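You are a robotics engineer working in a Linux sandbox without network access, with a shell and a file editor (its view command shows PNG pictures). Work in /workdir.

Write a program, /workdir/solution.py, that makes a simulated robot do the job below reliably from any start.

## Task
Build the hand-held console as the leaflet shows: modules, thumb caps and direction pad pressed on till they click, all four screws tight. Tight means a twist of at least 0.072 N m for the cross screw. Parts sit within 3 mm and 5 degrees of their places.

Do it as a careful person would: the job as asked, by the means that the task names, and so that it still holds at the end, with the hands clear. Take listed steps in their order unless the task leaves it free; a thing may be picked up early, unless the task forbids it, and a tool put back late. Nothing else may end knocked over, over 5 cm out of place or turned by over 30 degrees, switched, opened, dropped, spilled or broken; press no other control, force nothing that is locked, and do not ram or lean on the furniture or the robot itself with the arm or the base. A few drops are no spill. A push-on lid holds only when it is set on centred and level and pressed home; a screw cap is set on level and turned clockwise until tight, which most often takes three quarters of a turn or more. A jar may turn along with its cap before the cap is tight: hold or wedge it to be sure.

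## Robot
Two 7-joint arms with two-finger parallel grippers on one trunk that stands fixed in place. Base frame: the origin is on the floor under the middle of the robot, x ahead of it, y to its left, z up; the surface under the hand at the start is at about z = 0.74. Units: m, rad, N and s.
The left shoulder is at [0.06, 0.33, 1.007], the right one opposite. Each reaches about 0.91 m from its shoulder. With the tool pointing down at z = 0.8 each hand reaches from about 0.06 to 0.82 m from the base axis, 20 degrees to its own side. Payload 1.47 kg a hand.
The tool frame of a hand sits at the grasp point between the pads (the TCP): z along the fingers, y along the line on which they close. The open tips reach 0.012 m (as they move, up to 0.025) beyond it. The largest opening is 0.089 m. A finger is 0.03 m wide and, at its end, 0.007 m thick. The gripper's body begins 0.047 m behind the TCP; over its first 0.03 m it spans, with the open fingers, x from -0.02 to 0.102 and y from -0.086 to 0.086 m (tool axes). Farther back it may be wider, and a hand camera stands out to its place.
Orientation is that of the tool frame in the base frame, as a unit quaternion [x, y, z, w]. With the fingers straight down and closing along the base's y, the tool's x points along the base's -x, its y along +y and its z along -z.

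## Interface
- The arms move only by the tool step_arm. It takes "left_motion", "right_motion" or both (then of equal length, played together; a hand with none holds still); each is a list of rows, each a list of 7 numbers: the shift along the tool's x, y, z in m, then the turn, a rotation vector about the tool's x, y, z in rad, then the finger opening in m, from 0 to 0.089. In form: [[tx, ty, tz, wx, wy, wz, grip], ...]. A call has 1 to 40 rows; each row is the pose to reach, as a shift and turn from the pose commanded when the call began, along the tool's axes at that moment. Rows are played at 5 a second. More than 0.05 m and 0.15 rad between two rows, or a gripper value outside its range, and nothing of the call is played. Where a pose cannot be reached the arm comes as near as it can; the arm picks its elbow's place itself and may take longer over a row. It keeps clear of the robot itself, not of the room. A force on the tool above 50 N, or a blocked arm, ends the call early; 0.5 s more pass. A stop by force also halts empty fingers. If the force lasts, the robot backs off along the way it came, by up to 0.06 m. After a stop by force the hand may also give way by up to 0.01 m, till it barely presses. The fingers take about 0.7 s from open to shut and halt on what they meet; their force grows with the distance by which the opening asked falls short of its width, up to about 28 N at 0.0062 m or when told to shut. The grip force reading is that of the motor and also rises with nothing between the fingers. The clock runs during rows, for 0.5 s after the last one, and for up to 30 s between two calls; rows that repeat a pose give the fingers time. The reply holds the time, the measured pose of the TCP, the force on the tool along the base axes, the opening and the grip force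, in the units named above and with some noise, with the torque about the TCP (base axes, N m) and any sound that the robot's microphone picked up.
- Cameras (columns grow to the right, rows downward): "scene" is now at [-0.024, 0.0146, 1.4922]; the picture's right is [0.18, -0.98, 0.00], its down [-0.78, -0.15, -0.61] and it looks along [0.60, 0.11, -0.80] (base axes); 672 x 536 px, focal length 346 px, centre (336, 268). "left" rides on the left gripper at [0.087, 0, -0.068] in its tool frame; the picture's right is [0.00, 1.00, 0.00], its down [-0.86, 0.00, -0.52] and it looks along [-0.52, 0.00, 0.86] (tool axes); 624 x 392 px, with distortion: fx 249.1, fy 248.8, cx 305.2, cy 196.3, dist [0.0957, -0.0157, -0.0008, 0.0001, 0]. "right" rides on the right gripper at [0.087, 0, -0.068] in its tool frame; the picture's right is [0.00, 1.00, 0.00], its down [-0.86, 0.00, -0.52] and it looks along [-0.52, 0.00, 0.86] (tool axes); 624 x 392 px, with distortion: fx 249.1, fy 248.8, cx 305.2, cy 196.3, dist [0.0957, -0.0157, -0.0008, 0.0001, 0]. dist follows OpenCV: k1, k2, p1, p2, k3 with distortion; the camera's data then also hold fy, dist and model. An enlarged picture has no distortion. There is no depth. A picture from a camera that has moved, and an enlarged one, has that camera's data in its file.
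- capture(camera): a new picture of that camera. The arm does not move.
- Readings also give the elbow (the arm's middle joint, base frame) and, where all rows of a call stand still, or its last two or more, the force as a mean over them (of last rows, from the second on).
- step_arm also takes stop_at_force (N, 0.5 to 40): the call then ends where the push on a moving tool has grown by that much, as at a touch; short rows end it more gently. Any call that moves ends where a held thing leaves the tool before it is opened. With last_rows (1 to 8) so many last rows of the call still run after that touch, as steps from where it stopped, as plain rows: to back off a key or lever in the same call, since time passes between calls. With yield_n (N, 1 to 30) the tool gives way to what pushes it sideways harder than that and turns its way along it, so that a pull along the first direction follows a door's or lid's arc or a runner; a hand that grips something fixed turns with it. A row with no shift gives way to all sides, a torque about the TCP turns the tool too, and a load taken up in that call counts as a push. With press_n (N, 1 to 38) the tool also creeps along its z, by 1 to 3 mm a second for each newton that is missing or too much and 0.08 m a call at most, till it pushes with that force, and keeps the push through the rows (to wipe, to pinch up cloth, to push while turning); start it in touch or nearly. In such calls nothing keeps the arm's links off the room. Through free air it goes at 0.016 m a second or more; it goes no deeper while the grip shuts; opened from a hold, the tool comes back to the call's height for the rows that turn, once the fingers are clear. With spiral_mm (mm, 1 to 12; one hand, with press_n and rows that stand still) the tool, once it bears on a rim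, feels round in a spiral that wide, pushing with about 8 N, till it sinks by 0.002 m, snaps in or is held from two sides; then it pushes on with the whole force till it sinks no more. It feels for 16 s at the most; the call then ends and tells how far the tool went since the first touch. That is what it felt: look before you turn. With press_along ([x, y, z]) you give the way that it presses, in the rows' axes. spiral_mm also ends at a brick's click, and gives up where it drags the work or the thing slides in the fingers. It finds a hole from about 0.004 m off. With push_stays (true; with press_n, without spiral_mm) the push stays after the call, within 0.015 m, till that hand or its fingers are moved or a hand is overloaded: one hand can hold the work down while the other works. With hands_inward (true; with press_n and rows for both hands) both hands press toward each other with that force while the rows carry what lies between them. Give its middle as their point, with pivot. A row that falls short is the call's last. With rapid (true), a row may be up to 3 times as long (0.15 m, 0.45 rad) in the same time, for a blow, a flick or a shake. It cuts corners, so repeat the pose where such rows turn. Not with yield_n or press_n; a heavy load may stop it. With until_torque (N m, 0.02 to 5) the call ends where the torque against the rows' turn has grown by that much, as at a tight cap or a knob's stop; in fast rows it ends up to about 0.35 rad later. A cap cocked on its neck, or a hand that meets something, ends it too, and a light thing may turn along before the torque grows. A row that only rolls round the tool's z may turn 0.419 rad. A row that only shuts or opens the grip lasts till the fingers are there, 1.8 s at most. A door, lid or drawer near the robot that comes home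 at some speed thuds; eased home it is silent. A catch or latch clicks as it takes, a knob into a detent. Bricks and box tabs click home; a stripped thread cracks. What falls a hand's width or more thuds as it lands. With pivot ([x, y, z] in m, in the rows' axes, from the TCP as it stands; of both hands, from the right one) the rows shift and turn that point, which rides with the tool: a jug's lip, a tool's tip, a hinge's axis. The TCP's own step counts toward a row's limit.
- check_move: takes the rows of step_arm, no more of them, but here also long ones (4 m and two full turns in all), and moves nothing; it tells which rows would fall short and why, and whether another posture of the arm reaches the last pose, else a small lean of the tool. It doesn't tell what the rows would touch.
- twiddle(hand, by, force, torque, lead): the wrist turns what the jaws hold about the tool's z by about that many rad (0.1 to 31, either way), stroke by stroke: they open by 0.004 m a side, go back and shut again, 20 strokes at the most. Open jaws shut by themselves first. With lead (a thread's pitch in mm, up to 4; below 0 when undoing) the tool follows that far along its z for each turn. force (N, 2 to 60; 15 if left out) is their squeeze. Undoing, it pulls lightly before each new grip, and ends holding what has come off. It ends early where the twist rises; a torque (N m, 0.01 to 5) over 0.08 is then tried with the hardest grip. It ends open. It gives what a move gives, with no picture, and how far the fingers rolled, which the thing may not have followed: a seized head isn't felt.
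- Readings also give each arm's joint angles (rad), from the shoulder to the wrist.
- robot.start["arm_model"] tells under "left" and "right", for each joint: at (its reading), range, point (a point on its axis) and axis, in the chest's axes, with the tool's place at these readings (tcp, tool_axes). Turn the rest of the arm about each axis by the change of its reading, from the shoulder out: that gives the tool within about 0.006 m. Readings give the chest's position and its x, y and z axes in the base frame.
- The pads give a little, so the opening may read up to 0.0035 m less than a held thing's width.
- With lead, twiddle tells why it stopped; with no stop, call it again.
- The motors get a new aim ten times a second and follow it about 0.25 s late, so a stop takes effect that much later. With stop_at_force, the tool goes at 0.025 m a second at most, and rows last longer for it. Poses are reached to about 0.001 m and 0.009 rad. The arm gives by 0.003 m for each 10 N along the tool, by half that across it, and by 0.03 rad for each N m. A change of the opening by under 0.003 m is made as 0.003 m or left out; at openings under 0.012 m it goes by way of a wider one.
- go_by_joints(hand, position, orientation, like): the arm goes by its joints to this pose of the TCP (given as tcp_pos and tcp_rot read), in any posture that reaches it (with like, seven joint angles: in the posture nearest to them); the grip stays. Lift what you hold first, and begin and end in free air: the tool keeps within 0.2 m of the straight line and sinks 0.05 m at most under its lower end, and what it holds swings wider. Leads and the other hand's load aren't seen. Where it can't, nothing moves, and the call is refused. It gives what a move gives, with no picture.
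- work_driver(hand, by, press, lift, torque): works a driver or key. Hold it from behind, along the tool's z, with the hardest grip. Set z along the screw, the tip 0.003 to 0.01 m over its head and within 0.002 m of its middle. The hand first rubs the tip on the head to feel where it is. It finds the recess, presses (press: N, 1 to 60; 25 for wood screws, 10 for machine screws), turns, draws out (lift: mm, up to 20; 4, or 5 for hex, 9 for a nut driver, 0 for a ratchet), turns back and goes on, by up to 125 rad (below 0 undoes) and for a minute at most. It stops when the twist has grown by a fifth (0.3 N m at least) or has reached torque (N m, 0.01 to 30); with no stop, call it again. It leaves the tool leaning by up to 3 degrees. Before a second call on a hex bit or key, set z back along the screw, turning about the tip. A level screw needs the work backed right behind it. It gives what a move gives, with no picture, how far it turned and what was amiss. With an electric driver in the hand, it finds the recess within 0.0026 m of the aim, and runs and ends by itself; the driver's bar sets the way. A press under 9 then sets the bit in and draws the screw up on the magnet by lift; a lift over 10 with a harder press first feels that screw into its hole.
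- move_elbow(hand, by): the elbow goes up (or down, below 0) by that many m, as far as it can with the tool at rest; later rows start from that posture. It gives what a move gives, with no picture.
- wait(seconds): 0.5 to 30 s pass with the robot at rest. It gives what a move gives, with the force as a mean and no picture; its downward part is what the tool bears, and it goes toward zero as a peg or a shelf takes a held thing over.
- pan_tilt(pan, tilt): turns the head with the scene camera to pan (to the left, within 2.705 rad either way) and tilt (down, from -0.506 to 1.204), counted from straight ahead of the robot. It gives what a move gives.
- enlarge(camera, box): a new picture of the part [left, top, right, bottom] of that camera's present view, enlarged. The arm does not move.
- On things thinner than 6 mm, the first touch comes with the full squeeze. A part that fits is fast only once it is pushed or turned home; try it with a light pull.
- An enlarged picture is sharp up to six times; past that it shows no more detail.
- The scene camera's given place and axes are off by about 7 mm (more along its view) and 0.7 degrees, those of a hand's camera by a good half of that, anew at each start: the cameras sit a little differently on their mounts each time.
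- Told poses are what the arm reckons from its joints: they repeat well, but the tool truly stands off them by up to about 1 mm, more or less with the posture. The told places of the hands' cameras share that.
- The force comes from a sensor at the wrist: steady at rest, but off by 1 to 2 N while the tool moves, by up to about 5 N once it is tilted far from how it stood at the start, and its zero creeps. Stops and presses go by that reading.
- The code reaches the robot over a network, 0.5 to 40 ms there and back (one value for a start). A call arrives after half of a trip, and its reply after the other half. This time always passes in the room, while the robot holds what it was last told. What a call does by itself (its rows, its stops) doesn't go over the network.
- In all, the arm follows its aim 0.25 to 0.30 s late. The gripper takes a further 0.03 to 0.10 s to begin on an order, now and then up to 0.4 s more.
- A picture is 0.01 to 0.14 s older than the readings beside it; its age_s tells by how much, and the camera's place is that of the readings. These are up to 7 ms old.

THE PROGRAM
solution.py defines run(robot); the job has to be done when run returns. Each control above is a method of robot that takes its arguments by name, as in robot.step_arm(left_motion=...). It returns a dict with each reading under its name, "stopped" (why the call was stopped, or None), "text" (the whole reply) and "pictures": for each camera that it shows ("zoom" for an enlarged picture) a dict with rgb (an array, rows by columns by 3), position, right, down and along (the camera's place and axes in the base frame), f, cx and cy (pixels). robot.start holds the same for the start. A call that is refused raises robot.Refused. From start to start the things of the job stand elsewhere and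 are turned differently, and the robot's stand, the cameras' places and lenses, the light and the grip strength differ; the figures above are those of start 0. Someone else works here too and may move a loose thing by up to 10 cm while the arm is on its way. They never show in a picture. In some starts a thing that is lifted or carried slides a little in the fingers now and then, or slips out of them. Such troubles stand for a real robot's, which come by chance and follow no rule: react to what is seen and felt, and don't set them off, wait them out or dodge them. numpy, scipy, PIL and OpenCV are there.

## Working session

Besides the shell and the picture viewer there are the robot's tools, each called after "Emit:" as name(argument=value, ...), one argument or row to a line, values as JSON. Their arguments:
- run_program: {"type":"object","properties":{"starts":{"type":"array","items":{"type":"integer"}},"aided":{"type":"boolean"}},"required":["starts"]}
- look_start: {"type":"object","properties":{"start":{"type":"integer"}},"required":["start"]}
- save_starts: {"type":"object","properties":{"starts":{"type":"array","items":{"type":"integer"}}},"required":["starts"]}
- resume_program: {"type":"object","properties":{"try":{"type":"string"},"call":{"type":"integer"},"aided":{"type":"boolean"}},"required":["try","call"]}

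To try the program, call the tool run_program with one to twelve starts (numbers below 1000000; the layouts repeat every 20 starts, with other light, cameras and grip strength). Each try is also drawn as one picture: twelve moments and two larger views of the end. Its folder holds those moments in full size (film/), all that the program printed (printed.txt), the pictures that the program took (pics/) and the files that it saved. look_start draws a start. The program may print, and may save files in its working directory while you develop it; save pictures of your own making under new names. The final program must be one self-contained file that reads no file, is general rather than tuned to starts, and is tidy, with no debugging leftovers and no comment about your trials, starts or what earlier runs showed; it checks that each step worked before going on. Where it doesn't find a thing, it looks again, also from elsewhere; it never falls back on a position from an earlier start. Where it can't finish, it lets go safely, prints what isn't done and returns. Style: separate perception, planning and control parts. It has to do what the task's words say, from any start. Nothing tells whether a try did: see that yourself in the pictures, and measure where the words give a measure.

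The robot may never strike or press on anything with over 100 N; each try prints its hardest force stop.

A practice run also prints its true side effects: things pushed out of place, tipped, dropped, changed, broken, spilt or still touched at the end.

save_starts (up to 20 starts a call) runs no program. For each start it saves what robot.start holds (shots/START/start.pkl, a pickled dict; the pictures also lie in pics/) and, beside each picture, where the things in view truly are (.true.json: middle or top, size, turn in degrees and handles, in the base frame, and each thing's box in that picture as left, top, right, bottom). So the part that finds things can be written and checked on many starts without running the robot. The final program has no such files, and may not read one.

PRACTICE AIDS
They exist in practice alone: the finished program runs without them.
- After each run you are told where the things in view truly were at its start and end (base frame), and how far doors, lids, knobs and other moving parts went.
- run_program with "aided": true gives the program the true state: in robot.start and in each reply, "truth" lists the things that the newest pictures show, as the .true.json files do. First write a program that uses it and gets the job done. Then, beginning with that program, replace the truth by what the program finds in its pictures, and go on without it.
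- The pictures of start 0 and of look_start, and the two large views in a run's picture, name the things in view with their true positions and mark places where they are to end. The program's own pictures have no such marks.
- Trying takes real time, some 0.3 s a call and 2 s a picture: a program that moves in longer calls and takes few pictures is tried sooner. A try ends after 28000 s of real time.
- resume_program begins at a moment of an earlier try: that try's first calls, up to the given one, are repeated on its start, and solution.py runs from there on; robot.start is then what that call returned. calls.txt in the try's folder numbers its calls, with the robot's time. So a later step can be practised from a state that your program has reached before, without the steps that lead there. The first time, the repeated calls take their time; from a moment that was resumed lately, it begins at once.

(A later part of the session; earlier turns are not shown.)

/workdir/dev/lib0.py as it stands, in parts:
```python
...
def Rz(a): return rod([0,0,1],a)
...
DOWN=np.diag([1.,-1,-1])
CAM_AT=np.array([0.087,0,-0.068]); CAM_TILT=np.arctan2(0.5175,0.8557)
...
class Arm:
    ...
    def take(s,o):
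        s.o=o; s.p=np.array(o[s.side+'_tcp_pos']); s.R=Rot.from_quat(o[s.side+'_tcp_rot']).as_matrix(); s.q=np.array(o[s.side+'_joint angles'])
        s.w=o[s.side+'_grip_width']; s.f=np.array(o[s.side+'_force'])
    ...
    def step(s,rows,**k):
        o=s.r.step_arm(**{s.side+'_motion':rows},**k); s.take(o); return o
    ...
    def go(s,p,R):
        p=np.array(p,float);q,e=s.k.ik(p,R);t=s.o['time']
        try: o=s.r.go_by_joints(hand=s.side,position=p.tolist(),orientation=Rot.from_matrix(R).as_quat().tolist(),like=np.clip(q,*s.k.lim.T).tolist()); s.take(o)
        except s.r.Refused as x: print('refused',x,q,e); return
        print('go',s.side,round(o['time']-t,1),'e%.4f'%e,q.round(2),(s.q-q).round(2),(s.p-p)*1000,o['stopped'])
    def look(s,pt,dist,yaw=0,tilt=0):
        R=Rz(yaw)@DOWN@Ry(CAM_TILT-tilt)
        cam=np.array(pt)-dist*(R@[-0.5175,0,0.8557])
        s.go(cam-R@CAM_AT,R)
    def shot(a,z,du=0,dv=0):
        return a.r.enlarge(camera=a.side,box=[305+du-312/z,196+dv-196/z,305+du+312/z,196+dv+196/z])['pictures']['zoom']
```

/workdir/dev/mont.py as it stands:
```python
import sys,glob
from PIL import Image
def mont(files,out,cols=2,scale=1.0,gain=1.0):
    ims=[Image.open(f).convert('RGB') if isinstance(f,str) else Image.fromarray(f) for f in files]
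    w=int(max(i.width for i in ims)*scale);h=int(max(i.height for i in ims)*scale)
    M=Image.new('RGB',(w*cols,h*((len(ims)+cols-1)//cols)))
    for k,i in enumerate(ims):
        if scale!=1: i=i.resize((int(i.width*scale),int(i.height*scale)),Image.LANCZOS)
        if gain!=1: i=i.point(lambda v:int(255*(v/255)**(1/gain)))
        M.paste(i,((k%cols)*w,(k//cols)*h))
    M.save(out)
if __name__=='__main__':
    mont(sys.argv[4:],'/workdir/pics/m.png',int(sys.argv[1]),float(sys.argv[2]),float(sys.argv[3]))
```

View /workdir/pics/m.png

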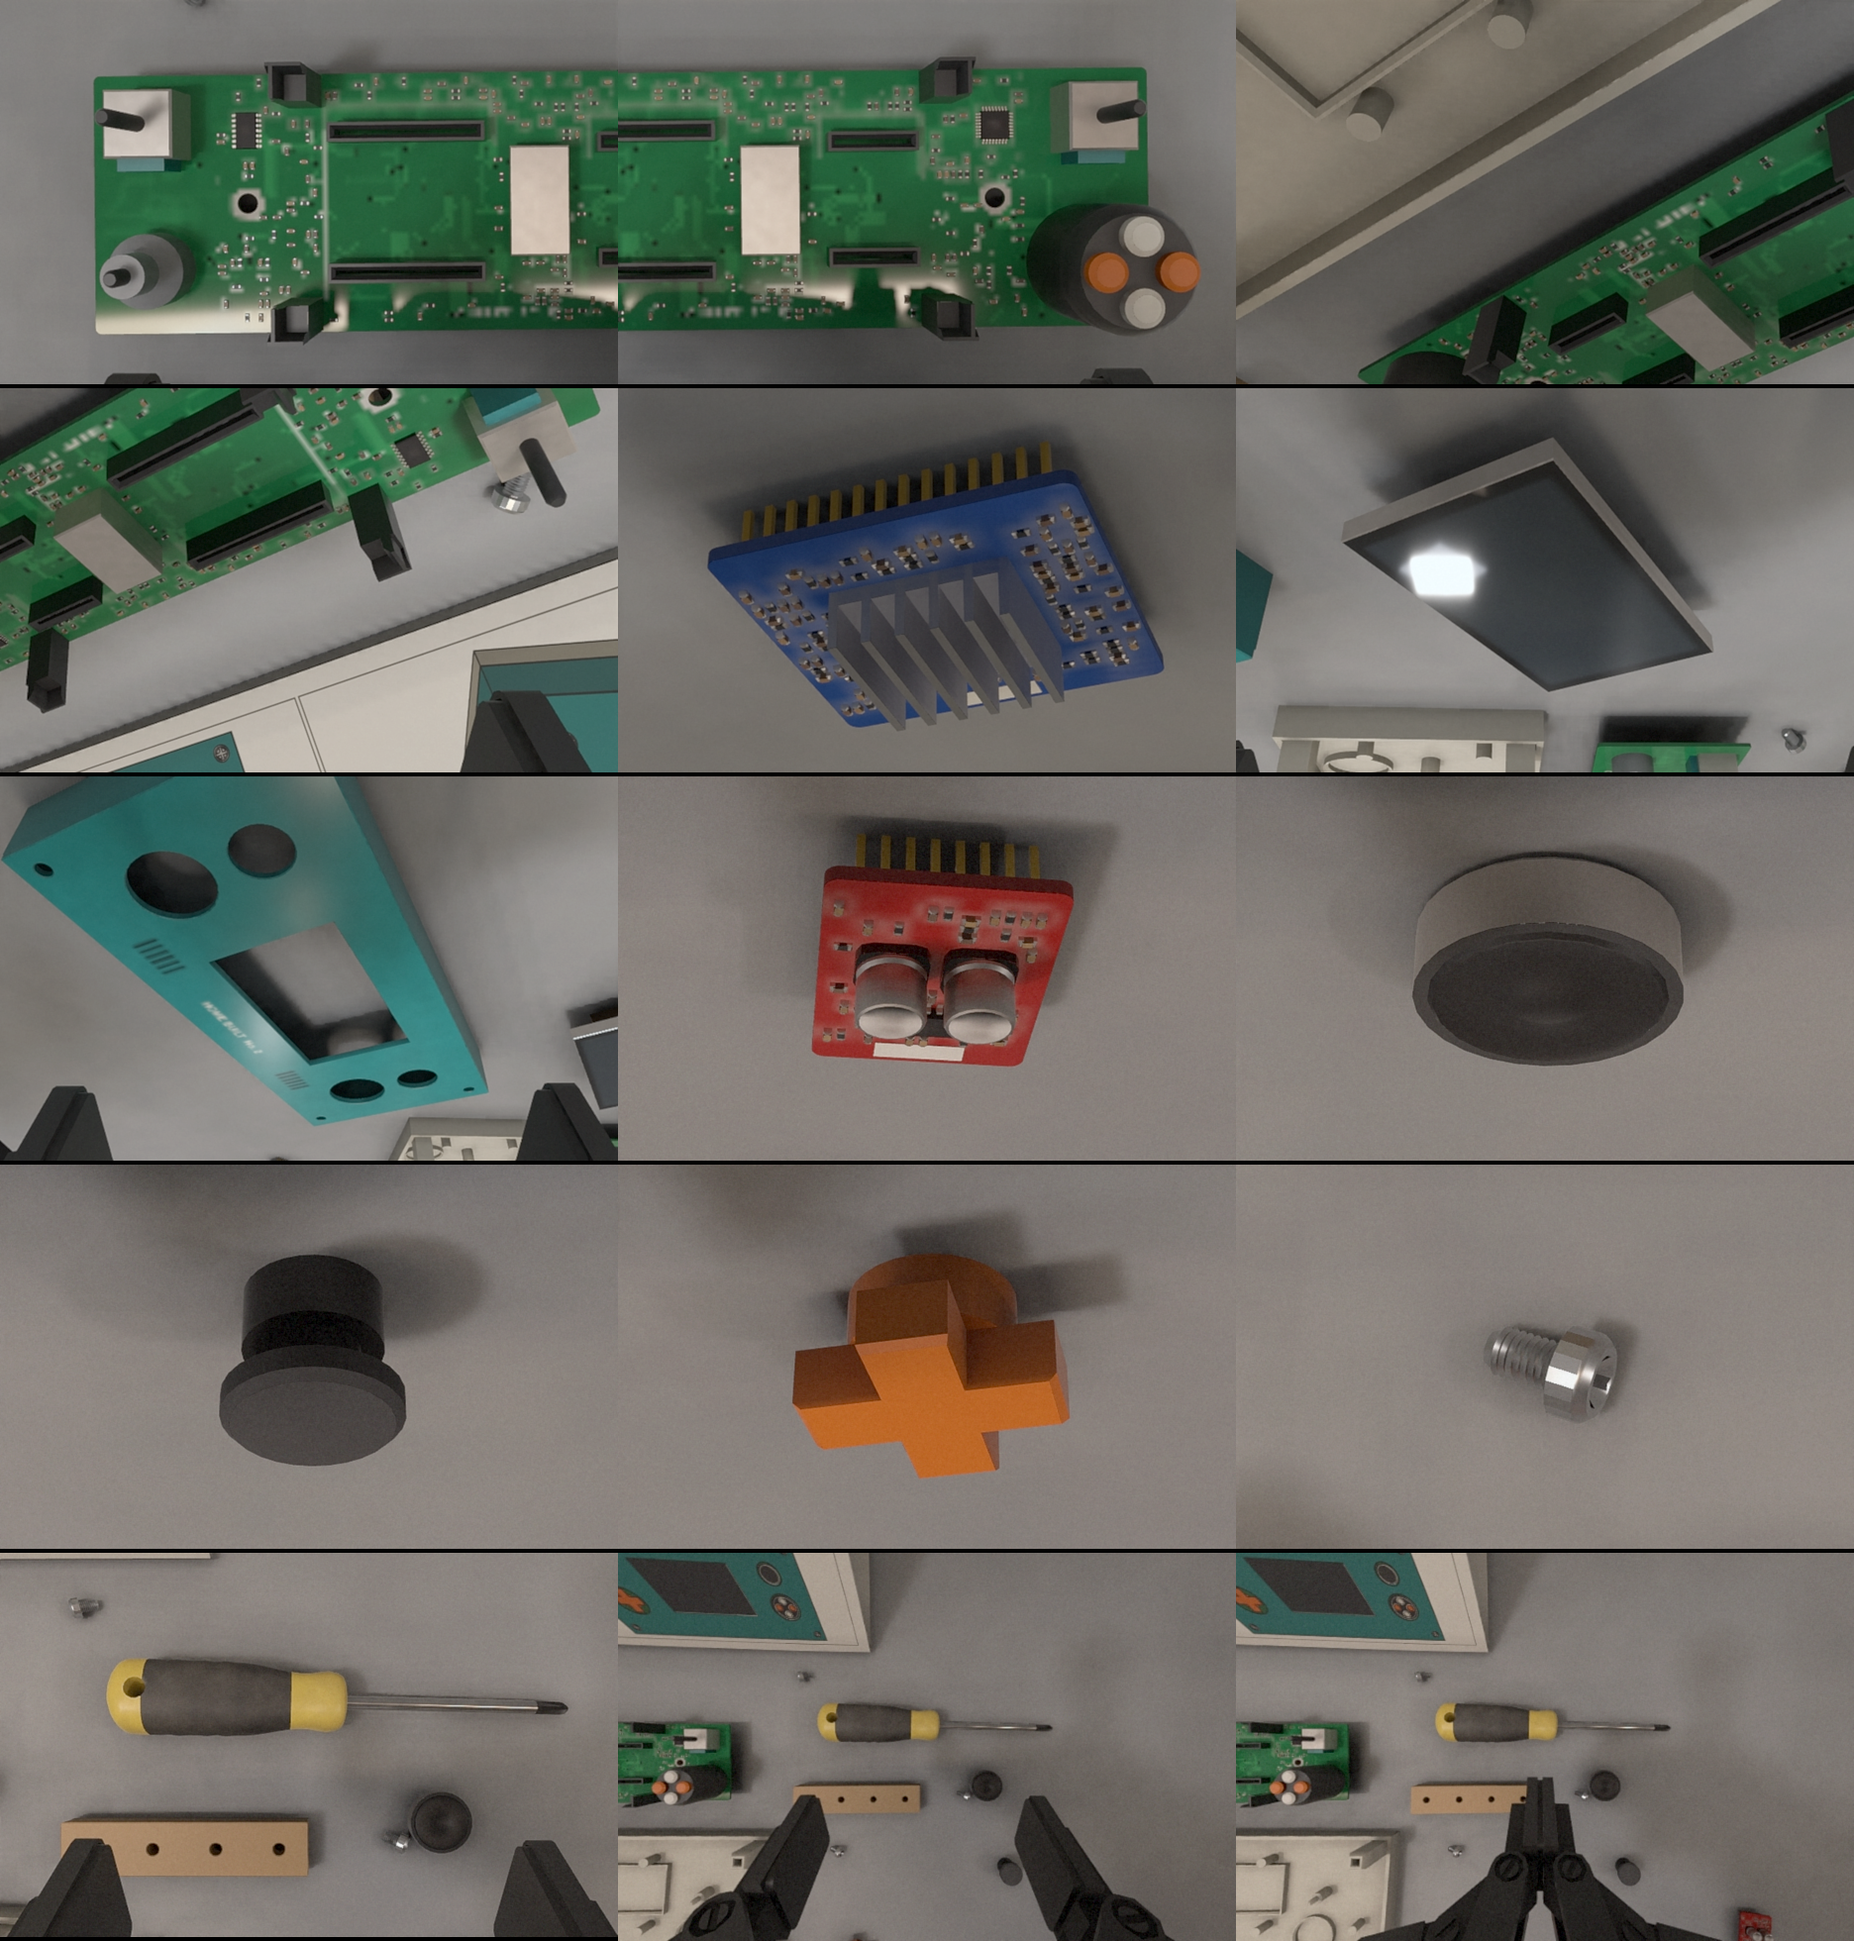

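```bash
cd /workdir; cat > dev/e1.py <<'E'
def aim(a,pt,z):
    v=a.r.capture(camera=a.side)['pictures'][a.side]
    d=np.array(pt)-v['position']; u=np.dot(d,v['right'])/np.dot(d,v['along'])*249; w=np.dot(d,v['down'])/np.dot(d,v['along'])*249
    return a.shot(z,u,w)
def run(robot):
    L=Arm(robot,'left'); R=Arm(robot,'right')
    R.go([0.35,-0.45,1.05],DOWN)
    L.look([0.87,0.05,0.93],0.28,np.pi-0.1,1.1); L.shot(1.3)
    L.shot(6,50,30);L.shot(6,-40,30);L.shot(6,-125,30);L.shot(6,125,30)
    L.go([0.45,0.08,0.9],DOWN)
    for g in [0.0,0.04,0.089]:
        L.grip=g;L.step([[0,0,0,0,0,0,g]])
        if g==0: R.look([0.45,0.08,0.91],0.2,-np.pi/2,1.5); R.shot(3.5); R.go([0.35,-0.25,1.05],DOWN); L.go([0.45,0.08,0.9],Rz(np.pi/2)@DOWN);R.look([0.45,0.08,0.91],0.2,-np.pi/2,1.5)
        R.shot(2)
E
cat dev/lib0.py dev/e1.py > solution.py
```

```text
(no output)
```

Emit:
run_program(
  starts=[0],
)

```text
start 0: the program ran to its end; ended at 24 s after 19 calls; force stops 0; side effects: none; picture: runs/005_start0/film.png
truly, at the start (base frame, m): beige back shell middle [0.573, 0.107, 0.76], turned -92.0 degrees; silver flat battery middle [0.385, -0.046, 0.745], turned 127.0 degrees; green main board middle [0.687, 0.122, 0.77], turned -90.0 degrees; black screen middle [0.632, 0.345, 0.757], turned -59.0 degrees; teal front shell middle [0.445, 0.411, 0.754], turned -63.0 degrees; round speaker middle [0.665, -0.201, 0.744], turned 134.0 degrees; round speaker middle [0.461, -0.31, 0.744], turned 36.0 degrees; blue processor module middle [0.424, 0.12, 0.747], turned -41.0 degrees; red amplifier module middle [0.542, -0.322, 0.747], turned -96.0 degrees; black thumb cap middle [0.591, -0.218, 0.748], turned -160.0 degrees; black thumb cap middle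 [0.413, -0.238, 0.748], turned -40.0 degrees; orange direction pad middle [0.518, -0.083, 0.747], turned 12.0 degrees; cross screw middle [0.656, -0.18, 0.744], turned 110.0 degrees; cross screw middle [0.765, -0.036, 0.744], turned -73.0 degrees; cross screw middle [0.606, -0.064, 0.744], turned 72.0 degrees; screw block middle [0.654, -0.085, 0.747], turned -90.0 degrees
truly, at the end (base frame, m): beige back shell middle [0.573, 0.107, 0.76], turned -92.0 degrees; silver flat battery middle [0.385, -0.046, 0.745], turned 127.0 degrees; green main board middle [0.687, 0.122, 0.77], turned -90.0 degrees; black screen middle [0.632, 0.345, 0.757], turned -59.0 degrees; teal front shell middle [0.445, 0.411, 0.754], turned -63.0 degrees; round speaker middle [0.665, -0.201, 0.744], turned 134.0 degrees; round speaker middle [0.461, -0.31, 0.744], turned 36.0 degrees; blue processor module middle [0.424, 0.12, 0.747], turned -41.0 degrees; red amplifier module middle [0.542, -0.322, 0.747], turned -96.0 degrees; black thumb cap middle [0.591, -0.218, 0.748], turned -160.0 degrees; black thumb cap middle [0.413, -0.238, 0.748], turned -40.0 degrees; orange direction pad middle [0.518, -0.083, 0.747], turned 12.0 degrees; cross screw middle [0.656, -0.18, 0.744], turned 110.0 degrees; cross screw middle [0.606, -0.064, 0.744], turned 72.0 degrees; board trestle middle [0.687, 0.122, 0.747], turned -90.0 degrees; screw block middle [0.654, -0.085, 0.747], turned -90.0 degrees
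go right 3.3 e0.0000 [-0.39 -0.57 -0.    2.32 -0.    1.39 -0.39] [ 0.01  0.   -0.   -0.   -0.    0.    0.01] [ 0.2 -0.1 -0.3] None
go left 5.8 e0.0000 [ 0.42  0.48 -0.    1.38 -0.24  0.76 -2.7 ] [ 0.02 -0.   -0.02 -0.    0.01 -0.   -0.  ] [-0.0429  0.0478  0.4216] None
go left 5.3 e0.0000 [0.57 0.06 0.   2.18 0.   0.91 0.57] [ 0.09 -0.   -0.1   0.    0.01 -0.   -0.01] [ 0.   0.6 -0.2] None
go right 11.6 e0.0000 [ 0.4  -0.02  0.    2.33  1.29  0.9   1.06] [-0.07  0.    0.07 -0.   -0.   -0.    0.01] [ 0.3   -0.025 -0.004] None
go right 2.2 e0.0000 [ 0.27 -0.61 -0.    2.35 -0.    1.4   0.27] [-0.02 -0.    0.02 -0.    0.01 -0.   -0.01] [0.4 0.  0.4] None
go left 7.1 e0.0000 [0.57 0.06 0.   2.18 0.   0.91 2.14] [ 0.11 -0.   -0.12  0.    0.01 -0.   -0.  ] [0.1 0.  0.2] None
go right 4.7 e0.0000 [ 0.4  -0.02  0.    2.33  1.29  0.9   1.06] [-0.05  0.    0.05  0.    0.01  0.   -0.  ] [ 0.2   -0.025  0.196] None
```

```bash
cd /workdir; python3 dev/mont.py 3 1 1.4 $(ls runs/005_start0/pics/*zoom.png)
```

```text
(no output)
```

View /workdir/pics/m.png

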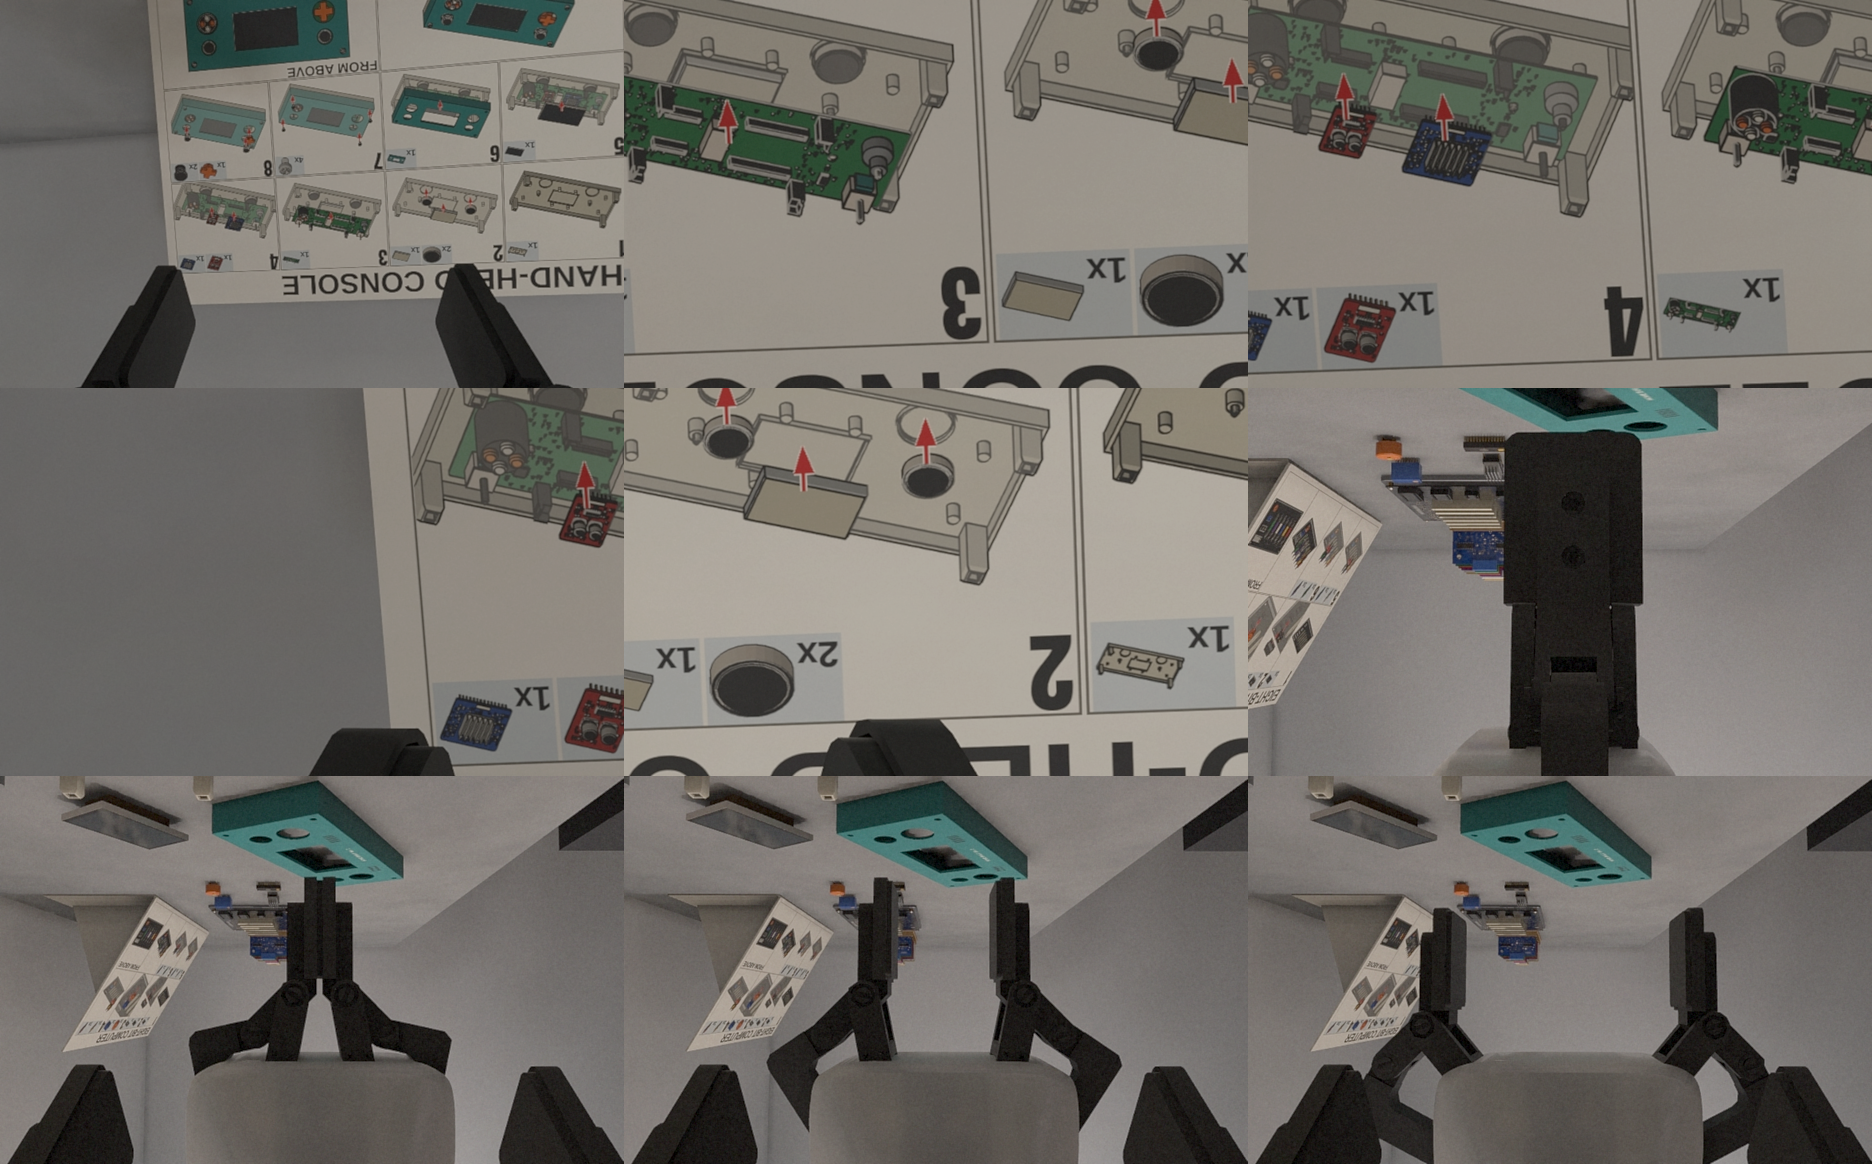

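```bash
cd /workdir
cat > dev/e1.py <<'E'
import sys
D=[]
def aim(a,pt,z,tag):
    Rc=a.R@np.array([[0,1,0],[-0.8557,0,-0.5175],[-0.5175,0,0.8557]]).T; d=Rc.T@(np.array(pt)-a.p-a.R@CAM_AT)
    v=a.shot(z,d[0]/d[2]*249,d[1]/d[2]*249); D.append(dict(v,tag=tag,side=a.side,q=a.q,p=a.p,R=a.R,w=a.w))
def run(robot):
    sys.stdout=open('log.txt','w')
    L=Arm(robot,'left'); R=Arm(robot,'right')
    R.go([0.35,-0.45,1.05],DOWN)
    def ring(a,tag,pt,views,dist,z,off=None):
        for yaw,tilt in views:
            a.look(pt,dist,yaw,tilt)
            if off is None: aim(a,pt,z,tag)
            else:
                for k in (-1,0,1): aim(a,np.array(pt)+k*np.array(off),z,tag)
    V=[(0,0.1),(0.0,0.65),(1.4,0.55),(2.6,0.55),(-1.4,0.55),(-2.6,0.6)]
    ring(L,'back',[0.573,0.107,0.75],V,0.24,3,[0,0.08,0])
    ring(L,'board',[0.687,0.122,0.765],[(0,0.0),(0.9,0.1),(-1.0,0.1),(2.6,0.7),(1.5,0.4),(-2.2,0.5)],0.21,4,[0,0.07,0])
    ring(L,'front',[0.445,0.411,0.76],V,0.24,3,[0.036,-0.071,0])
    ring(L,'screen',[0.632,0.345,0.76],V[::2]+V[3:4],0.22,3.5)
    ring(L,'proc',[0.424,0.12,0.747],V,0.17,6)
    L.go([0.35,0.45,1.05],DOWN)
    for tag,p,z in [('amp',[0.542,-0.322,0.747],6),('speaker',[0.461,-0.31,0.745],6),('cap',[0.413,-0.238,0.748],6),('pad',[0.518,-0.083,0.747],6),('battery',[0.385,-0.046,0.745],4),('screw',[0.606,-0.064,0.744],6)]:
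        ring(R,tag,p,V,0.17,z)
    ring(R,'back',[0.573,0.107,0.75],[(0.8,0.1),(0.8,0.45),(2.2,0.45),(-0.8,0.35),(-2.2,0.6)],0.24,3,[0,0.08,0])
    pickle.dump(D,open('views.pkl','wb'))
    R.go([0.45,-0.05,0.85],Rz(0.5)@DOWN)
    sys.stdout.flush();sys.stdout=sys.__stdout__
    rng=np.random.default_rng(0); p0=R.p.copy(); R0=R.R.copy(); c=np.zeros(3)
    for i in range(24):
        d=rng.normal(size=3)*[0.003,0.0005,0][i//8] if i<16 else np.array([0,0,0.002])
        c+=d; R.step([[*d,0,0,0,0.089]]); e=R0.T@(R.p-p0)-c; q=R.q.copy()
        R.take(robot.wait(seconds=1.5)); print((d*1e3).round(1),(e*1e3).round(1),((R0.T@(R.p-p0)-c)*1e3).round(1),(Rot.from_matrix(R0.T@R.R).as_rotvec()*1e3).round(0))
E
cat dev/lib0.py dev/e1.py > solution.py
```

```text
(no output)
```

Emit:
run_program(
  starts=[0],
)

```text
start 0: the program ran to its end; ended at 284 s after 235 calls; force stops 0; side effects: none; picture: runs/006_start0/film.png
truly, at the start (base frame, m): beige back shell middle [0.573, 0.107, 0.76], turned -92.0 degrees; silver flat battery middle [0.385, -0.046, 0.745], turned 127.0 degrees; green main board middle [0.687, 0.122, 0.77], turned -90.0 degrees; black screen middle [0.632, 0.345, 0.757], turned -59.0 degrees; teal front shell middle [0.445, 0.411, 0.754], turned -63.0 degrees; round speaker middle [0.665, -0.201, 0.744], turned 134.0 degrees; round speaker middle [0.461, -0.31, 0.744], turned 36.0 degrees; blue processor module middle [0.424, 0.12, 0.747], turned -41.0 degrees; red amplifier module middle [0.542, -0.322, 0.747], turned -96.0 degrees; black thumb cap middle [0.591, -0.218, 0.748], turned -160.0 degrees; black thumb cap middle [0.413, -0.238, 0.748], turned -40.0 degrees; orange direction pad middle [0.518, -0.083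, 0.747], turned 12.0 degrees; cross screw middle [0.656, -0.18, 0.744], turned 110.0 degrees; cross screw middle [0.765, -0.036, 0.744], turned -73.0 degrees; cross screw middle [0.606, -0.064, 0.744], turned 72.0 degrees; screw block middle [0.654, -0.085, 0.747], turned -90.0 degrees
truly, at the end (base frame, m): beige back shell middle [0.573, 0.107, 0.76], turned -92.0 degrees; silver flat battery middle [0.385, -0.046, 0.745], turned 127.0 degrees; green main board middle [0.687, 0.122, 0.77], turned -90.0 degrees; black screen middle [0.632, 0.345, 0.757], turned -59.0 degrees; teal front shell middle [0.445, 0.411, 0.754], turned -63.0 degrees; round speaker middle [0.665, -0.201, 0.744], turned 134.0 degrees; round speaker middle [0.461, -0.31, 0.744], turned 36.0 degrees; blue processor module middle [0.475, 0.16, 0.747], turned -34.0 degrees; red amplifier module middle [0.542, -0.322, 0.747], turned -96.0 degrees; black thumb cap middle [0.591, -0.218, 0.748], turned -160.0 degrees; black thumb cap middle [0.413, -0.238, 0.748], turned -40.0 degrees; orange direction pad middle [0.518, -0.083, 0.747], turned 12.0 degrees; cross screw middle [0.744, 0.202, 0.744], turned 135.0 degrees; cross screw middle [0.656, -0.18, 0.744], turned 110.0 degrees; cross screw middle [0.606, -0.064, 0.744], turned 72.0 degrees; screw block middle [0.654, -0.085, 0.747], turned -90.0 degrees
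[ 0.4 -0.4  1.9] [-0.   0.6  0.7] [-0.2  0.5  0.6] [-1. -2. -0.]
[ 0.3 -1.6  1.1] [ 0.1 -0.2  0.7] [0.1 0.1 0.6] [-1. -2. -0.]
[ 3.9  2.8 -2.1] [ 0.8 -0.   1.2] [ 0.7 -0.1  1.1] [-1. -2. -0.]
[-3.8 -1.9  0.1] [0.5 0.4 1. ] [0.6 0.5 1. ] [-1. -2. -0.]
[-7.  -0.7 -3.7] [0.2 0.3 0.9] [0.4 0.4 0.9] [-1. -2. -0.]
[-2.2 -1.6 -0.9] [0.3 0.2 0.4] [0.3 0.4 0.4] [-1. -2. -0.]
[ 1.2  3.1 -0.4] [ 0.5 -0.2  0.9] [0.5 0.1 0.9] [-1. -2. -0.]
[ 4.1 -2.   1.1] [ 0.6 -0.2  0.8] [0.4 0.1 1. ] [-1. -2. -0.]
[ 0.5  0.  -0.4] [-0.   0.   1.4] [-0.   0.   1.4] [-1. -2. -0.]
[-0.5 -0.2  0.1] [0.4 0.3 1.2] [0.4 0.3 1.2] [-2. -0. -0.]
[-0.5 -0.1 -0.1] [-0.1 -0.1  1.1] [-0.1 -0.1  1.1] [-1. -2. -0.]
[0.3 0.1 0.2] [-0.4 -0.1  0.9] [-0.4 -0.1  0.9] [-2. -0. -0.]
[-0.3 -0.1  0.4] [-0.  -0.1  0.6] [-0.1 -0.   0.6] [-1. -2. -0.]
[ 0.7 -0.6  0.8] [ 0.7 -0.3  0.8] [ 0.6 -0.2  0.7] [-1. -2. -0.]
[0.7 0.4 0.1] [-0.1 -0.6  0.6] [-0.1 -0.6  0.6] [-2. -0. -0.]
[-0.2  0.7  1. ] [0.8 0.1 0.9] [ 0.8 -0.   0.8] [-1. -2. -0.]
[0. 0. 2.] [0.7 0.  0.9] [0.8 0.1 0.7] [-1. -2. -0.]
[0. 0. 2.] [ 0.8 -0.   1.2] [0.9 0.  1.1] [-1. -2. -0.]
[0. 0. 2.] [ 0.4 -0.   1. ] [0.5 0.  0.9] [-1. -2. -0.]
[0. 0. 2.] [0.8 0.1 1. ] [0.8 0.1 0.9] [-1. -2. -0.]
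[0. 0. 2.] [ 0.9 -0.   1.1] [ 0.9 -0.   1. ] [-1. -2. -0.]
[0. 0. 2.] [ 0.  -0.4  1.3] [ 0.1 -0.3  1.1] [-1. -2. -0.]
[0. 0. 2.] [ 0.2 -0.1  1.3] [ 0.4 -0.2  1.1] [-1. -2. -0.]
[0. 0. 2.] [ 0.3 -0.2  1.3] [ 0.4 -0.3  1. ] [-1. -2. -0.]
```

```bash
cd /workdir; ls runs/006_start0; grep -c . runs/006_start0/log.txt; grep refused runs/006_start0/log.txt; cp runs/006_start0/views.pkl dev/views0.pkl; python3 - <<'E'
import pickle,sys
sys.path.insert(0,'dev')
from mont import mont
D=pickle.load(open('dev/views0.pkl','rb'))
import collections;print(collections.Counter((v['tag'],v['side']) for v in D))
mont([v['rgb'] for v in D if v['tag'] in('proc','screw')],'pics/m.png',4,0.6,1.3)
E
```

```text
calls.txt
film
film.png
log.txt
pics
printed.txt
solution.py
views.pkl
72
Counter({('back', 'left'): 18, ('board', 'left'): 18, ('front', 'left'): 18, ('back', 'right'): 15, ('proc', 'left'): 6, ('amp', 'right'): 6, ('speaker', 'right'): 6, ('cap', 'right'): 6, ('pad', 'right'): 6, ('battery', 'right'): 6, ('screw', 'right'): 6, ('screen', 'left'): 4})
```

View /workdir/pics/m.png

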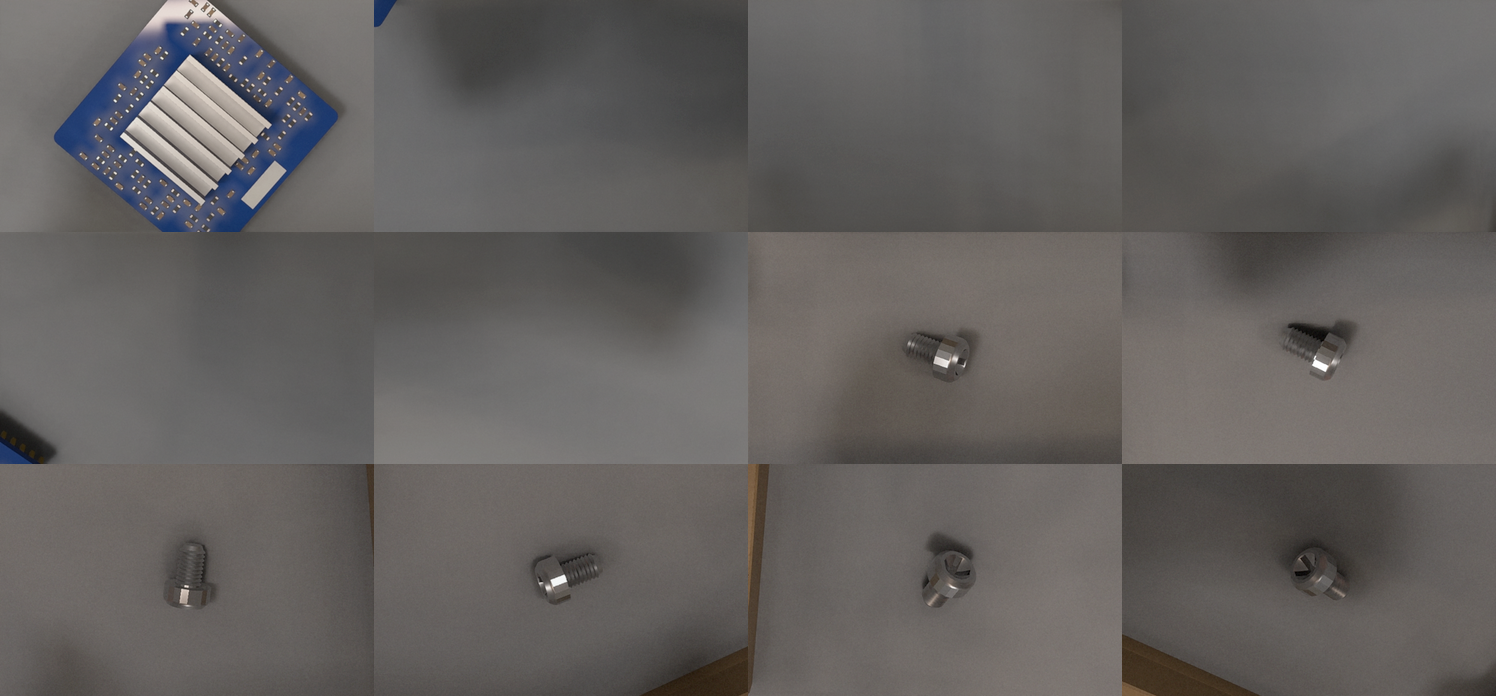

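```bash
mkdir -p /workdir/src; cd /workdir; cat > src/a_geometry.py <<'E'
"""Builds the hand-held console of the leaflet with a two-armed robot.

Parts of this file: geometry, part models, perception, planning, control and the job itself.
Lengths are in metres, except in the part models, which are written in millimetres.
"""
import itertools

import cv2
import numpy as np
from scipy.spatial.transform import Rotation

# ======================================================================== geometry

MM = 0.001
UP = np.array([0.0, 0.0, 1.0])


def unit(v):
    v = np.asarray(v, float)
    return v / np.maximum(np.linalg.norm(v, axis=-1, keepdims=True), 1e-12)


def wrap(angle, period=2 * np.pi):
    return (angle + period / 2) % period - period / 2


def rotation(axis, angle):
    x, y, z = axis
    k = np.array([[0, -z, y], [z, 0, -x], [-y, x, 0]])
    return np.eye(3) + np.sin(angle) * k + (1 - np.cos(angle)) * (k @ k)


def frame(rot=None, pos=(0, 0, 0)):
    t = np.eye(4)
    t[:3, :3] = np.eye(3) if rot is None else rot
    t[:3, 3] = pos
    return t


def shift(x=0.0, y=0.0, z=0.0):
    return frame(None, (x, y, z))


def turn_x(angle):
    return frame(rotation((1, 0, 0), angle))


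def turn_y(angle):
    return frame(rotation((0, 1, 0), angle))


def turn_z(angle):
    return frame(rotation((0, 0, 1), angle))


def flat(x, y, z, yaw):
    return shift(x, y, z) @ turn_z(yaw)


def twist(six):
    """The frame given by a shift and a rotation vector."""
    return frame(Rotation.from_rotvec(six[3:]).as_matrix(), six[:3])


def untwist(t):
    return np.r_[t[:3, 3], Rotation.from_matrix(t[:3, :3]).as_rotvec()]


def inverse(t):
    return frame(t[:3, :3].T, -t[:3, :3].T @ t[:3, 3])


def apply(t, points):
    return np.asarray(points, float) @ t[:3, :3].T + t[:3, 3]


def yaw_of(t):
    return float(np.arctan2(t[1, 0], t[0, 0]))


def tilt_of(t):
    return float(np.arccos(np.clip(t[2, 2], -1, 1)))


def levelled(t):
    return flat(*t[:3, 3], yaw_of(t))


def apart(a, b):
    """Distance between two frames in the plane of the bench."""
    return float(np.linalg.norm(a[:2, 3] - b[:2, 3]))

E
cat > dev/geo.py <<'E'
import sys,pickle;sys.path.insert(0,'/workdir/dev')
exec(open('/workdir/src/a_geometry.py').read())
from scipy.optimize import least_squares
from mont import mont
np.set_printoptions(precision=2,suppress=True,linewidth=200)
class V:
    def __init__(s,d):
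        s.d=d;s.told=frame(Rotation.from_matrix(np.c_[d['right'],d['down'],d['along']]).as_matrix(),d['position']);s.f=d['f'];s.c=np.array([d['cx'],d['cy']])-0.5
        s.img=cv2.GaussianBlur(np.sqrt(d['rgb'].astype(np.float32)*255),(0,0),0.9);s.side=d['side'];s.tag=d['tag']
    def T(s): return s.told@twist(MOUNT[s.side])
    def proj(s,P,T=None):
        c=apply(inverse(s.T() if T is None else T),P);return c[:,:2]/c[:,2:]*s.f+s.c,c[:,2]
MOUNT={'left':np.zeros(6),'right':np.zeros(6)}
def outline(o,n=None):
    k,cx,cy,sx,sy,z=o[:6]
    if k=='c':
        a=np.linspace(0,2*np.pi,32,endpoint=False);N=np.c_[np.cos(a),np.sin(a),0*a];P=N*sx/2+[cx,cy,z]
    else:
        t=np.linspace(-.4,.4,12);o1=np.ones(12)*.5
        P=np.r_[np.c_[t,o1],np.c_[t,-o1],np.c_[o1,t],np.c_[-o1,t]]*[sx,sy]+[cx,cy];P=np.c_[P,np.full(48,z)]
        N=np.repeat([[0,1,0],[0,-1,0],[1,0,0],[-1,0,0.]],12,0)
    return P*MM,N
def setup(v,X,o):
    P,N=outline(o);P=apply(X,P);N=N@X[:3,:3].T;t=np.cross(UP,N)
    uv,z=v.proj(P);d=unit(v.proj(P+t*1e-3)[0]-uv);n=np.c_[-d[:,1],d[:,0]]
    h,w=v.img.shape[:2];ok=(uv>6).all(1)&(uv<[w-7,h-7]).all(1)
    if len(o)>6: ok&=((v.T()[:3,3]-P)*N).sum(1)*o[6]>0.02
    return uv,d,n,z,ok
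def prof(v,uv,d,n,r):
    s=np.arange(-r-1,r+2);g=uv[:,None,None]+s[None,:,None,None]*n[:,None,None]+np.array([-2,0,2])[None,None,:,None]*d[:,None,None]
    g=g.reshape(len(uv),-1,2).astype(np.float32);p=cv2.remap(v.img,g,None,cv2.INTER_LINEAR,borderMode=cv2.BORDER_REPLICATE).reshape(len(uv),len(s),3,3).mean(2)
    return np.linalg.norm(p[:,2:]-p[:,:-2],axis=2)/2
def match(v,X,o,rng):
    uv,d,n,z,ok=setup(v,X,o);r=max(2,int(rng*v.f/z.mean()));g=prof(v,uv,d,n,r)
    s=np.arange(-r,r+1);k=np.argmax(g*np.exp(-.5*(s/r)**2),1);ok&=(k>0)&(k<2*r);k=k.clip(1,2*r-1);i=np.arange(len(k))
    a,b,c=g[i,k-1],g[i,k],g[i,k+1];off=k-r+.5*(a-c)/np.minimum(a-2*b+c,-1e-6);ok&=(b>2)&(b>=a)&(b>=c)
    return uv+off.clip(-r,r)[:,None]*n,n,ok
def score(vs,X,o):
    t=[]
    for v in vs:
        uv,d,n,z,ok=setup(v,X,o)
        if ok.any(): g=prof(v,uv[ok],d[ok],n[ok],0)[:,0];t.append(g/(g+5))
    return np.concatenate(t).mean() if t else 0
def res(v,X,o,m):
    uv,z=v.proj(apply(X,outline(o)[0]));return (((uv-m[0])*m[1]).sum(1)*z/v.f)[m[2]]*1e3
def fit_outline(vs,X,o,rngs=(1.5,.8,.4,.3),zs=0,free=(1,2,3,4,5)):
    o=list(o);free=[i for i in free if not(o[0]=='c' and i==4)]
    if zs:
        c=[o[:5]+[o[5]+dz]+o[6:] for dz in np.arange(-zs,zs+.1,.5)];o=max(c,key=lambda o:sum((lambda m:m[2].sum()-np.abs(res(v,X,o,m)).sum()*1.5)(match(v,X,o,.001)) for v in vs))
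    for r in rngs:
        M=[match(v,X,o,r*MM) for v in vs]
        def mk(x):
            p=list(o)
            for i,a in zip(free,x):p[i]=a
            return p
        f=lambda x:np.concatenate([res(v,X,mk(x),m) for v,m in zip(vs,M)])
        s=least_squares(f,[o[i] for i in free],loss='cauchy',f_scale=r/4);o=mk(s.x)
    return o,np.median(np.abs(s.fun)),len(s.fun)
def fit_pose(objs,D,rngs,mounts=(),fixz=True):
    for r in rngs:
        names=list(objs);M=[(k,v,o,match(v,flat(*objs[k][0]),o,r*MM)) for k in names for v in D if v.tag==k for o in objs[k][1]]
        M=[m for m in M if m[3][2].any()]
        def put(x):
            for i,k in enumerate(names): objs[k][0]=x[4*i:4*i+4]
            for i,s in enumerate(mounts): MOUNT[s]=x[4*len(names)+6*i:][:6]
        def f(x):
            put(x);X={k:flat(*objs[k][0]) for k in names};T={id(v):inverse(v.T()) for v in D if v.tag in names};out=[]
            for k,v,o,m in M:
                c=apply(T[id(v)]@X[k],outline(o)[0]);out.append((((c[:,:2]/c[:,2:]*v.f+v.c-m[0])*m[1]).sum(1)*c[:,2]/v.f)[m[2]]*1e3)
            return np.concatenate(out)
        x0=np.concatenate([objs[k][0] for k in names]+[MOUNT[s] for s in mounts])
        s=least_squares(f,x0,loss='cauchy',f_scale=r/4,x_scale=1e-3,max_nfev=8);put(s.x)
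    print('med',np.median(np.abs(s.fun)).round(3),len(s.fun),{k:(np.array(objs[k][0])*[1e3,1e3,1e3,57.296]) for k in names},{s:MOUNT[s]*1e3 for s in mounts})
def draw(v,X,os_):
    im=(255*(v.d['rgb']/255)**.7).astype(np.uint8).copy()
    for o in os_:
        uv,d,n,z,ok=setup(v,X,o)
        for u in uv[ok]: cv2.circle(im,(int(u[0]*8),int(u[1]*8)),8,(255,0,255),-1,cv2.LINE_AA,3)
    return im
def ortho(v,X,z,x0,x1,y0,y1,k=5):
    xs,ys=np.meshgrid(np.arange(x0,x1,1/k),np.arange(y1,y0,-1/k));uv=v.proj(apply(X,np.c_[xs.ravel(),ys.ravel(),np.full(xs.size,z)]*MM))[0]
    return cv2.remap(v.d['rgb'],uv.reshape(*xs.shape,2).astype(np.float32),None,cv2.INTER_LINEAR)
D=[V(d) for d in pickle.load(open('/workdir/dev/views0.pkl','rb'))]
def show(o): return f"{o[0][0]} "+' '.join('%.2f'%a for a in o[0][1:6])+f'  med {o[1]:.2f} n {o[2]}'
E
cat > dev/g1.py <<'E'
exec(open('/workdir/dev/geo.py').read())
front=[('r',0,0,240,110,29),('r',0,5,94,54,29)]+[('c',s*86,-12,31,0,29) for s in(-1,1)]+[('c',s*86,23,22,0,29) for s in(-1,1)]
objs={'front':[[.445,.411,.74,np.radians(-63)],front]}
fit_pose(objs,D,(6,4,3,2,1,.6),['left'])
vs=[v for v in D if v.tag=='front'];X=flat(*objs['front'][0])
for o in front+[('c',a*111,b*46,6,0,29) for a in(-1,1) for b in (-1,1)]+[('r',0,0,240,110,0,1)]: print(show(fit_outline(vs,X,o)))
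mont([draw(v,X,front) for v in vs[1::3]],'pics/m.png',3,.7)
pickle.dump((MOUNT,objs),open('dev/g1.pkl','wb'))
E
time python3 dev/g1.py
```

```text
med 0.101 1451 {'front': array([446.98, 409.85, 739.67, -62.75])} {'left': array([-1.78, -2.22, -4.21,  3.71,  2.65, -2.63])}
r 0.05 0.06 240.05 109.71 28.87  med 0.07 n 286
r -0.02 4.01 94.36 54.17 29.07  med 0.06 n 481
c -86.01 -11.96 30.98 0.00 29.00  med 0.06 n 229
c 86.08 -11.93 31.13 0.00 28.99  med 0.09 n 232
c -86.00 23.09 21.64 0.00 29.02  med 0.07 n 244
c 86.03 23.05 21.59 0.00 29.22  med 0.05 n 232
c -110.64 -45.60 5.54 0.00 29.03  med 0.06 n 130
c -110.75 45.69 5.42 0.00 28.97  med 0.05 n 166
c 110.64 -45.68 5.55 0.00 28.96  med 0.06 n 158
c 110.66 45.50 5.57 0.00 29.16  med 0.08 n 188
r -303.07 0.04 -31.06 109.84 0.77  med nan n 0
numpy/_core/fromnumeric.py:3860: RuntimeWarning: Mean of empty slice.
  return _methods._mean(a, axis=axis, dtype=dtype,
numpy/_core/_methods.py:144: RuntimeWarning: invalid value encountered in scalar divide
  ret = ret.dtype.type(ret / rcount)

real	0m5.655s
user	0m6.414s
sys	0m0.598s
```

```bash
cd /workdir; cat > dev/g2.py <<'E'
exec(open('/workdir/dev/geo.py').read())
import warnings;warnings.simplefilter('ignore')
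M,objs=pickle.load(open('dev/g1.pkl','rb'));MOUNT.update(M)
objs['front'][1]=[('r',0,0,240,110,29),('r',0,4,94.2,54.2,29)]+[('c',s*86,-12,31,0,29) for s in(-1,1)]+[('c',s*86,23,21.6,0,29) for s in(-1,1)]+[('c',a*110.65,b*45.65,5.5,0,29) for a in(-1,1) for b in (-1,1)]
vs=[v for v in D if v.tag=='back' and v.side=='left'];X=flat(.574,.107,.7397,np.radians(-92))
posts=[('c',x,y,6.5,0,14) for x,y in[(92,-22),(-92,-22),(92,29),(-92,29),(20,-22),(-20,-22),(20,32),(-20,32)]]
back=[('r',0,0,240,110,14)]+[('r',a*110.65,b*45.65,5,5,40) for a in(-1,1) for b in (-1,1)]+[('c',s*57,-31,32.5,0,6) for s in(-1,1)]
objs['back']=[[.574,.107,.7397,np.radians(-92)],back[:1]]
Dl=[v for v in D if v.side=='left']
fit_pose(objs,Dl,(2,1.5,1,.6),['left']);X=flat(*objs['back'][0])
O=[]
for o in back[:1]+[('r',0,0,235,105,14)]+back[1:3]+[('r',110.65,45.65,13,13,40)]+back[5:]+[('c',57,-31,29.5,0,6),('r',0,7,64.5,40.5,6),('r',0,7,61.5,37.5,6)]+posts[::2]+[('c',62,4,8,0,14),('c',-62,4,8,0,14),('c',62,4,2.5,0,21)]:
    r=fit_outline(vs,X,o,(1,.6,.4,.3),zs=3);O.append(r[0]);print(show(r))
mont([draw(v,X,O) for v in (vs[2],vs[4],vs[8],vs[14])],'pics/m.png',2,1)
pickle.dump((MOUNT,objs),open('dev/g2.pkl','wb'))
E
time python3 dev/g2.py
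```

```text
med 0.071 2605 {'front': array([447.  , 409.85, 740.02, -62.75]), 'back': array([574.15, 106.01, 740.82, -91.45])} {'left': array([-1.71, -2.11, -4.5 ,  3.4 ,  2.47, -3.1 ])}
r 0.01 -0.00 239.95 110.00 14.01  med 0.04 n 350
r -0.01 -0.01 233.98 103.94 13.76  med 0.04 n 339
r -110.80 -45.57 4.98 5.09 38.96  med 0.05 n 203
r -110.69 45.49 4.78 5.02 39.23  med 0.04 n 256
r 110.49 45.46 12.21 12.37 38.61  med 0.09 n 125
c -57.66 -30.96 31.88 0.00 6.01  med 0.09 n 302
c 57.23 -31.14 32.42 0.00 3.48  med 0.18 n 219
c 57.37 -31.06 30.51 0.00 2.15  med 0.17 n 256
r 0.03 7.03 64.87 40.35 4.77  med 0.22 n 532
r -0.16 6.73 61.43 37.00 5.11  med 0.06 n 439
c 93.95 -21.98 6.79 0.00 12.96  med 0.08 n 246
c 93.90 30.01 6.83 0.00 13.05  med 0.08 n 213
c 19.87 -21.92 6.85 0.00 12.91  med 0.07 n 354
c 19.92 32.97 6.87 0.00 12.94  med 0.09 n 342
c 62.46 4.24 7.45 0.00 13.31  med 0.14 n 164
c -61.72 4.22 8.00 0.00 15.67  med 0.12 n 122
c 61.81 3.53 2.70 0.00 19.09  med 0.11 n 120
real	0m8.933s
user	0m10.361s
sys	0m0.487s
```

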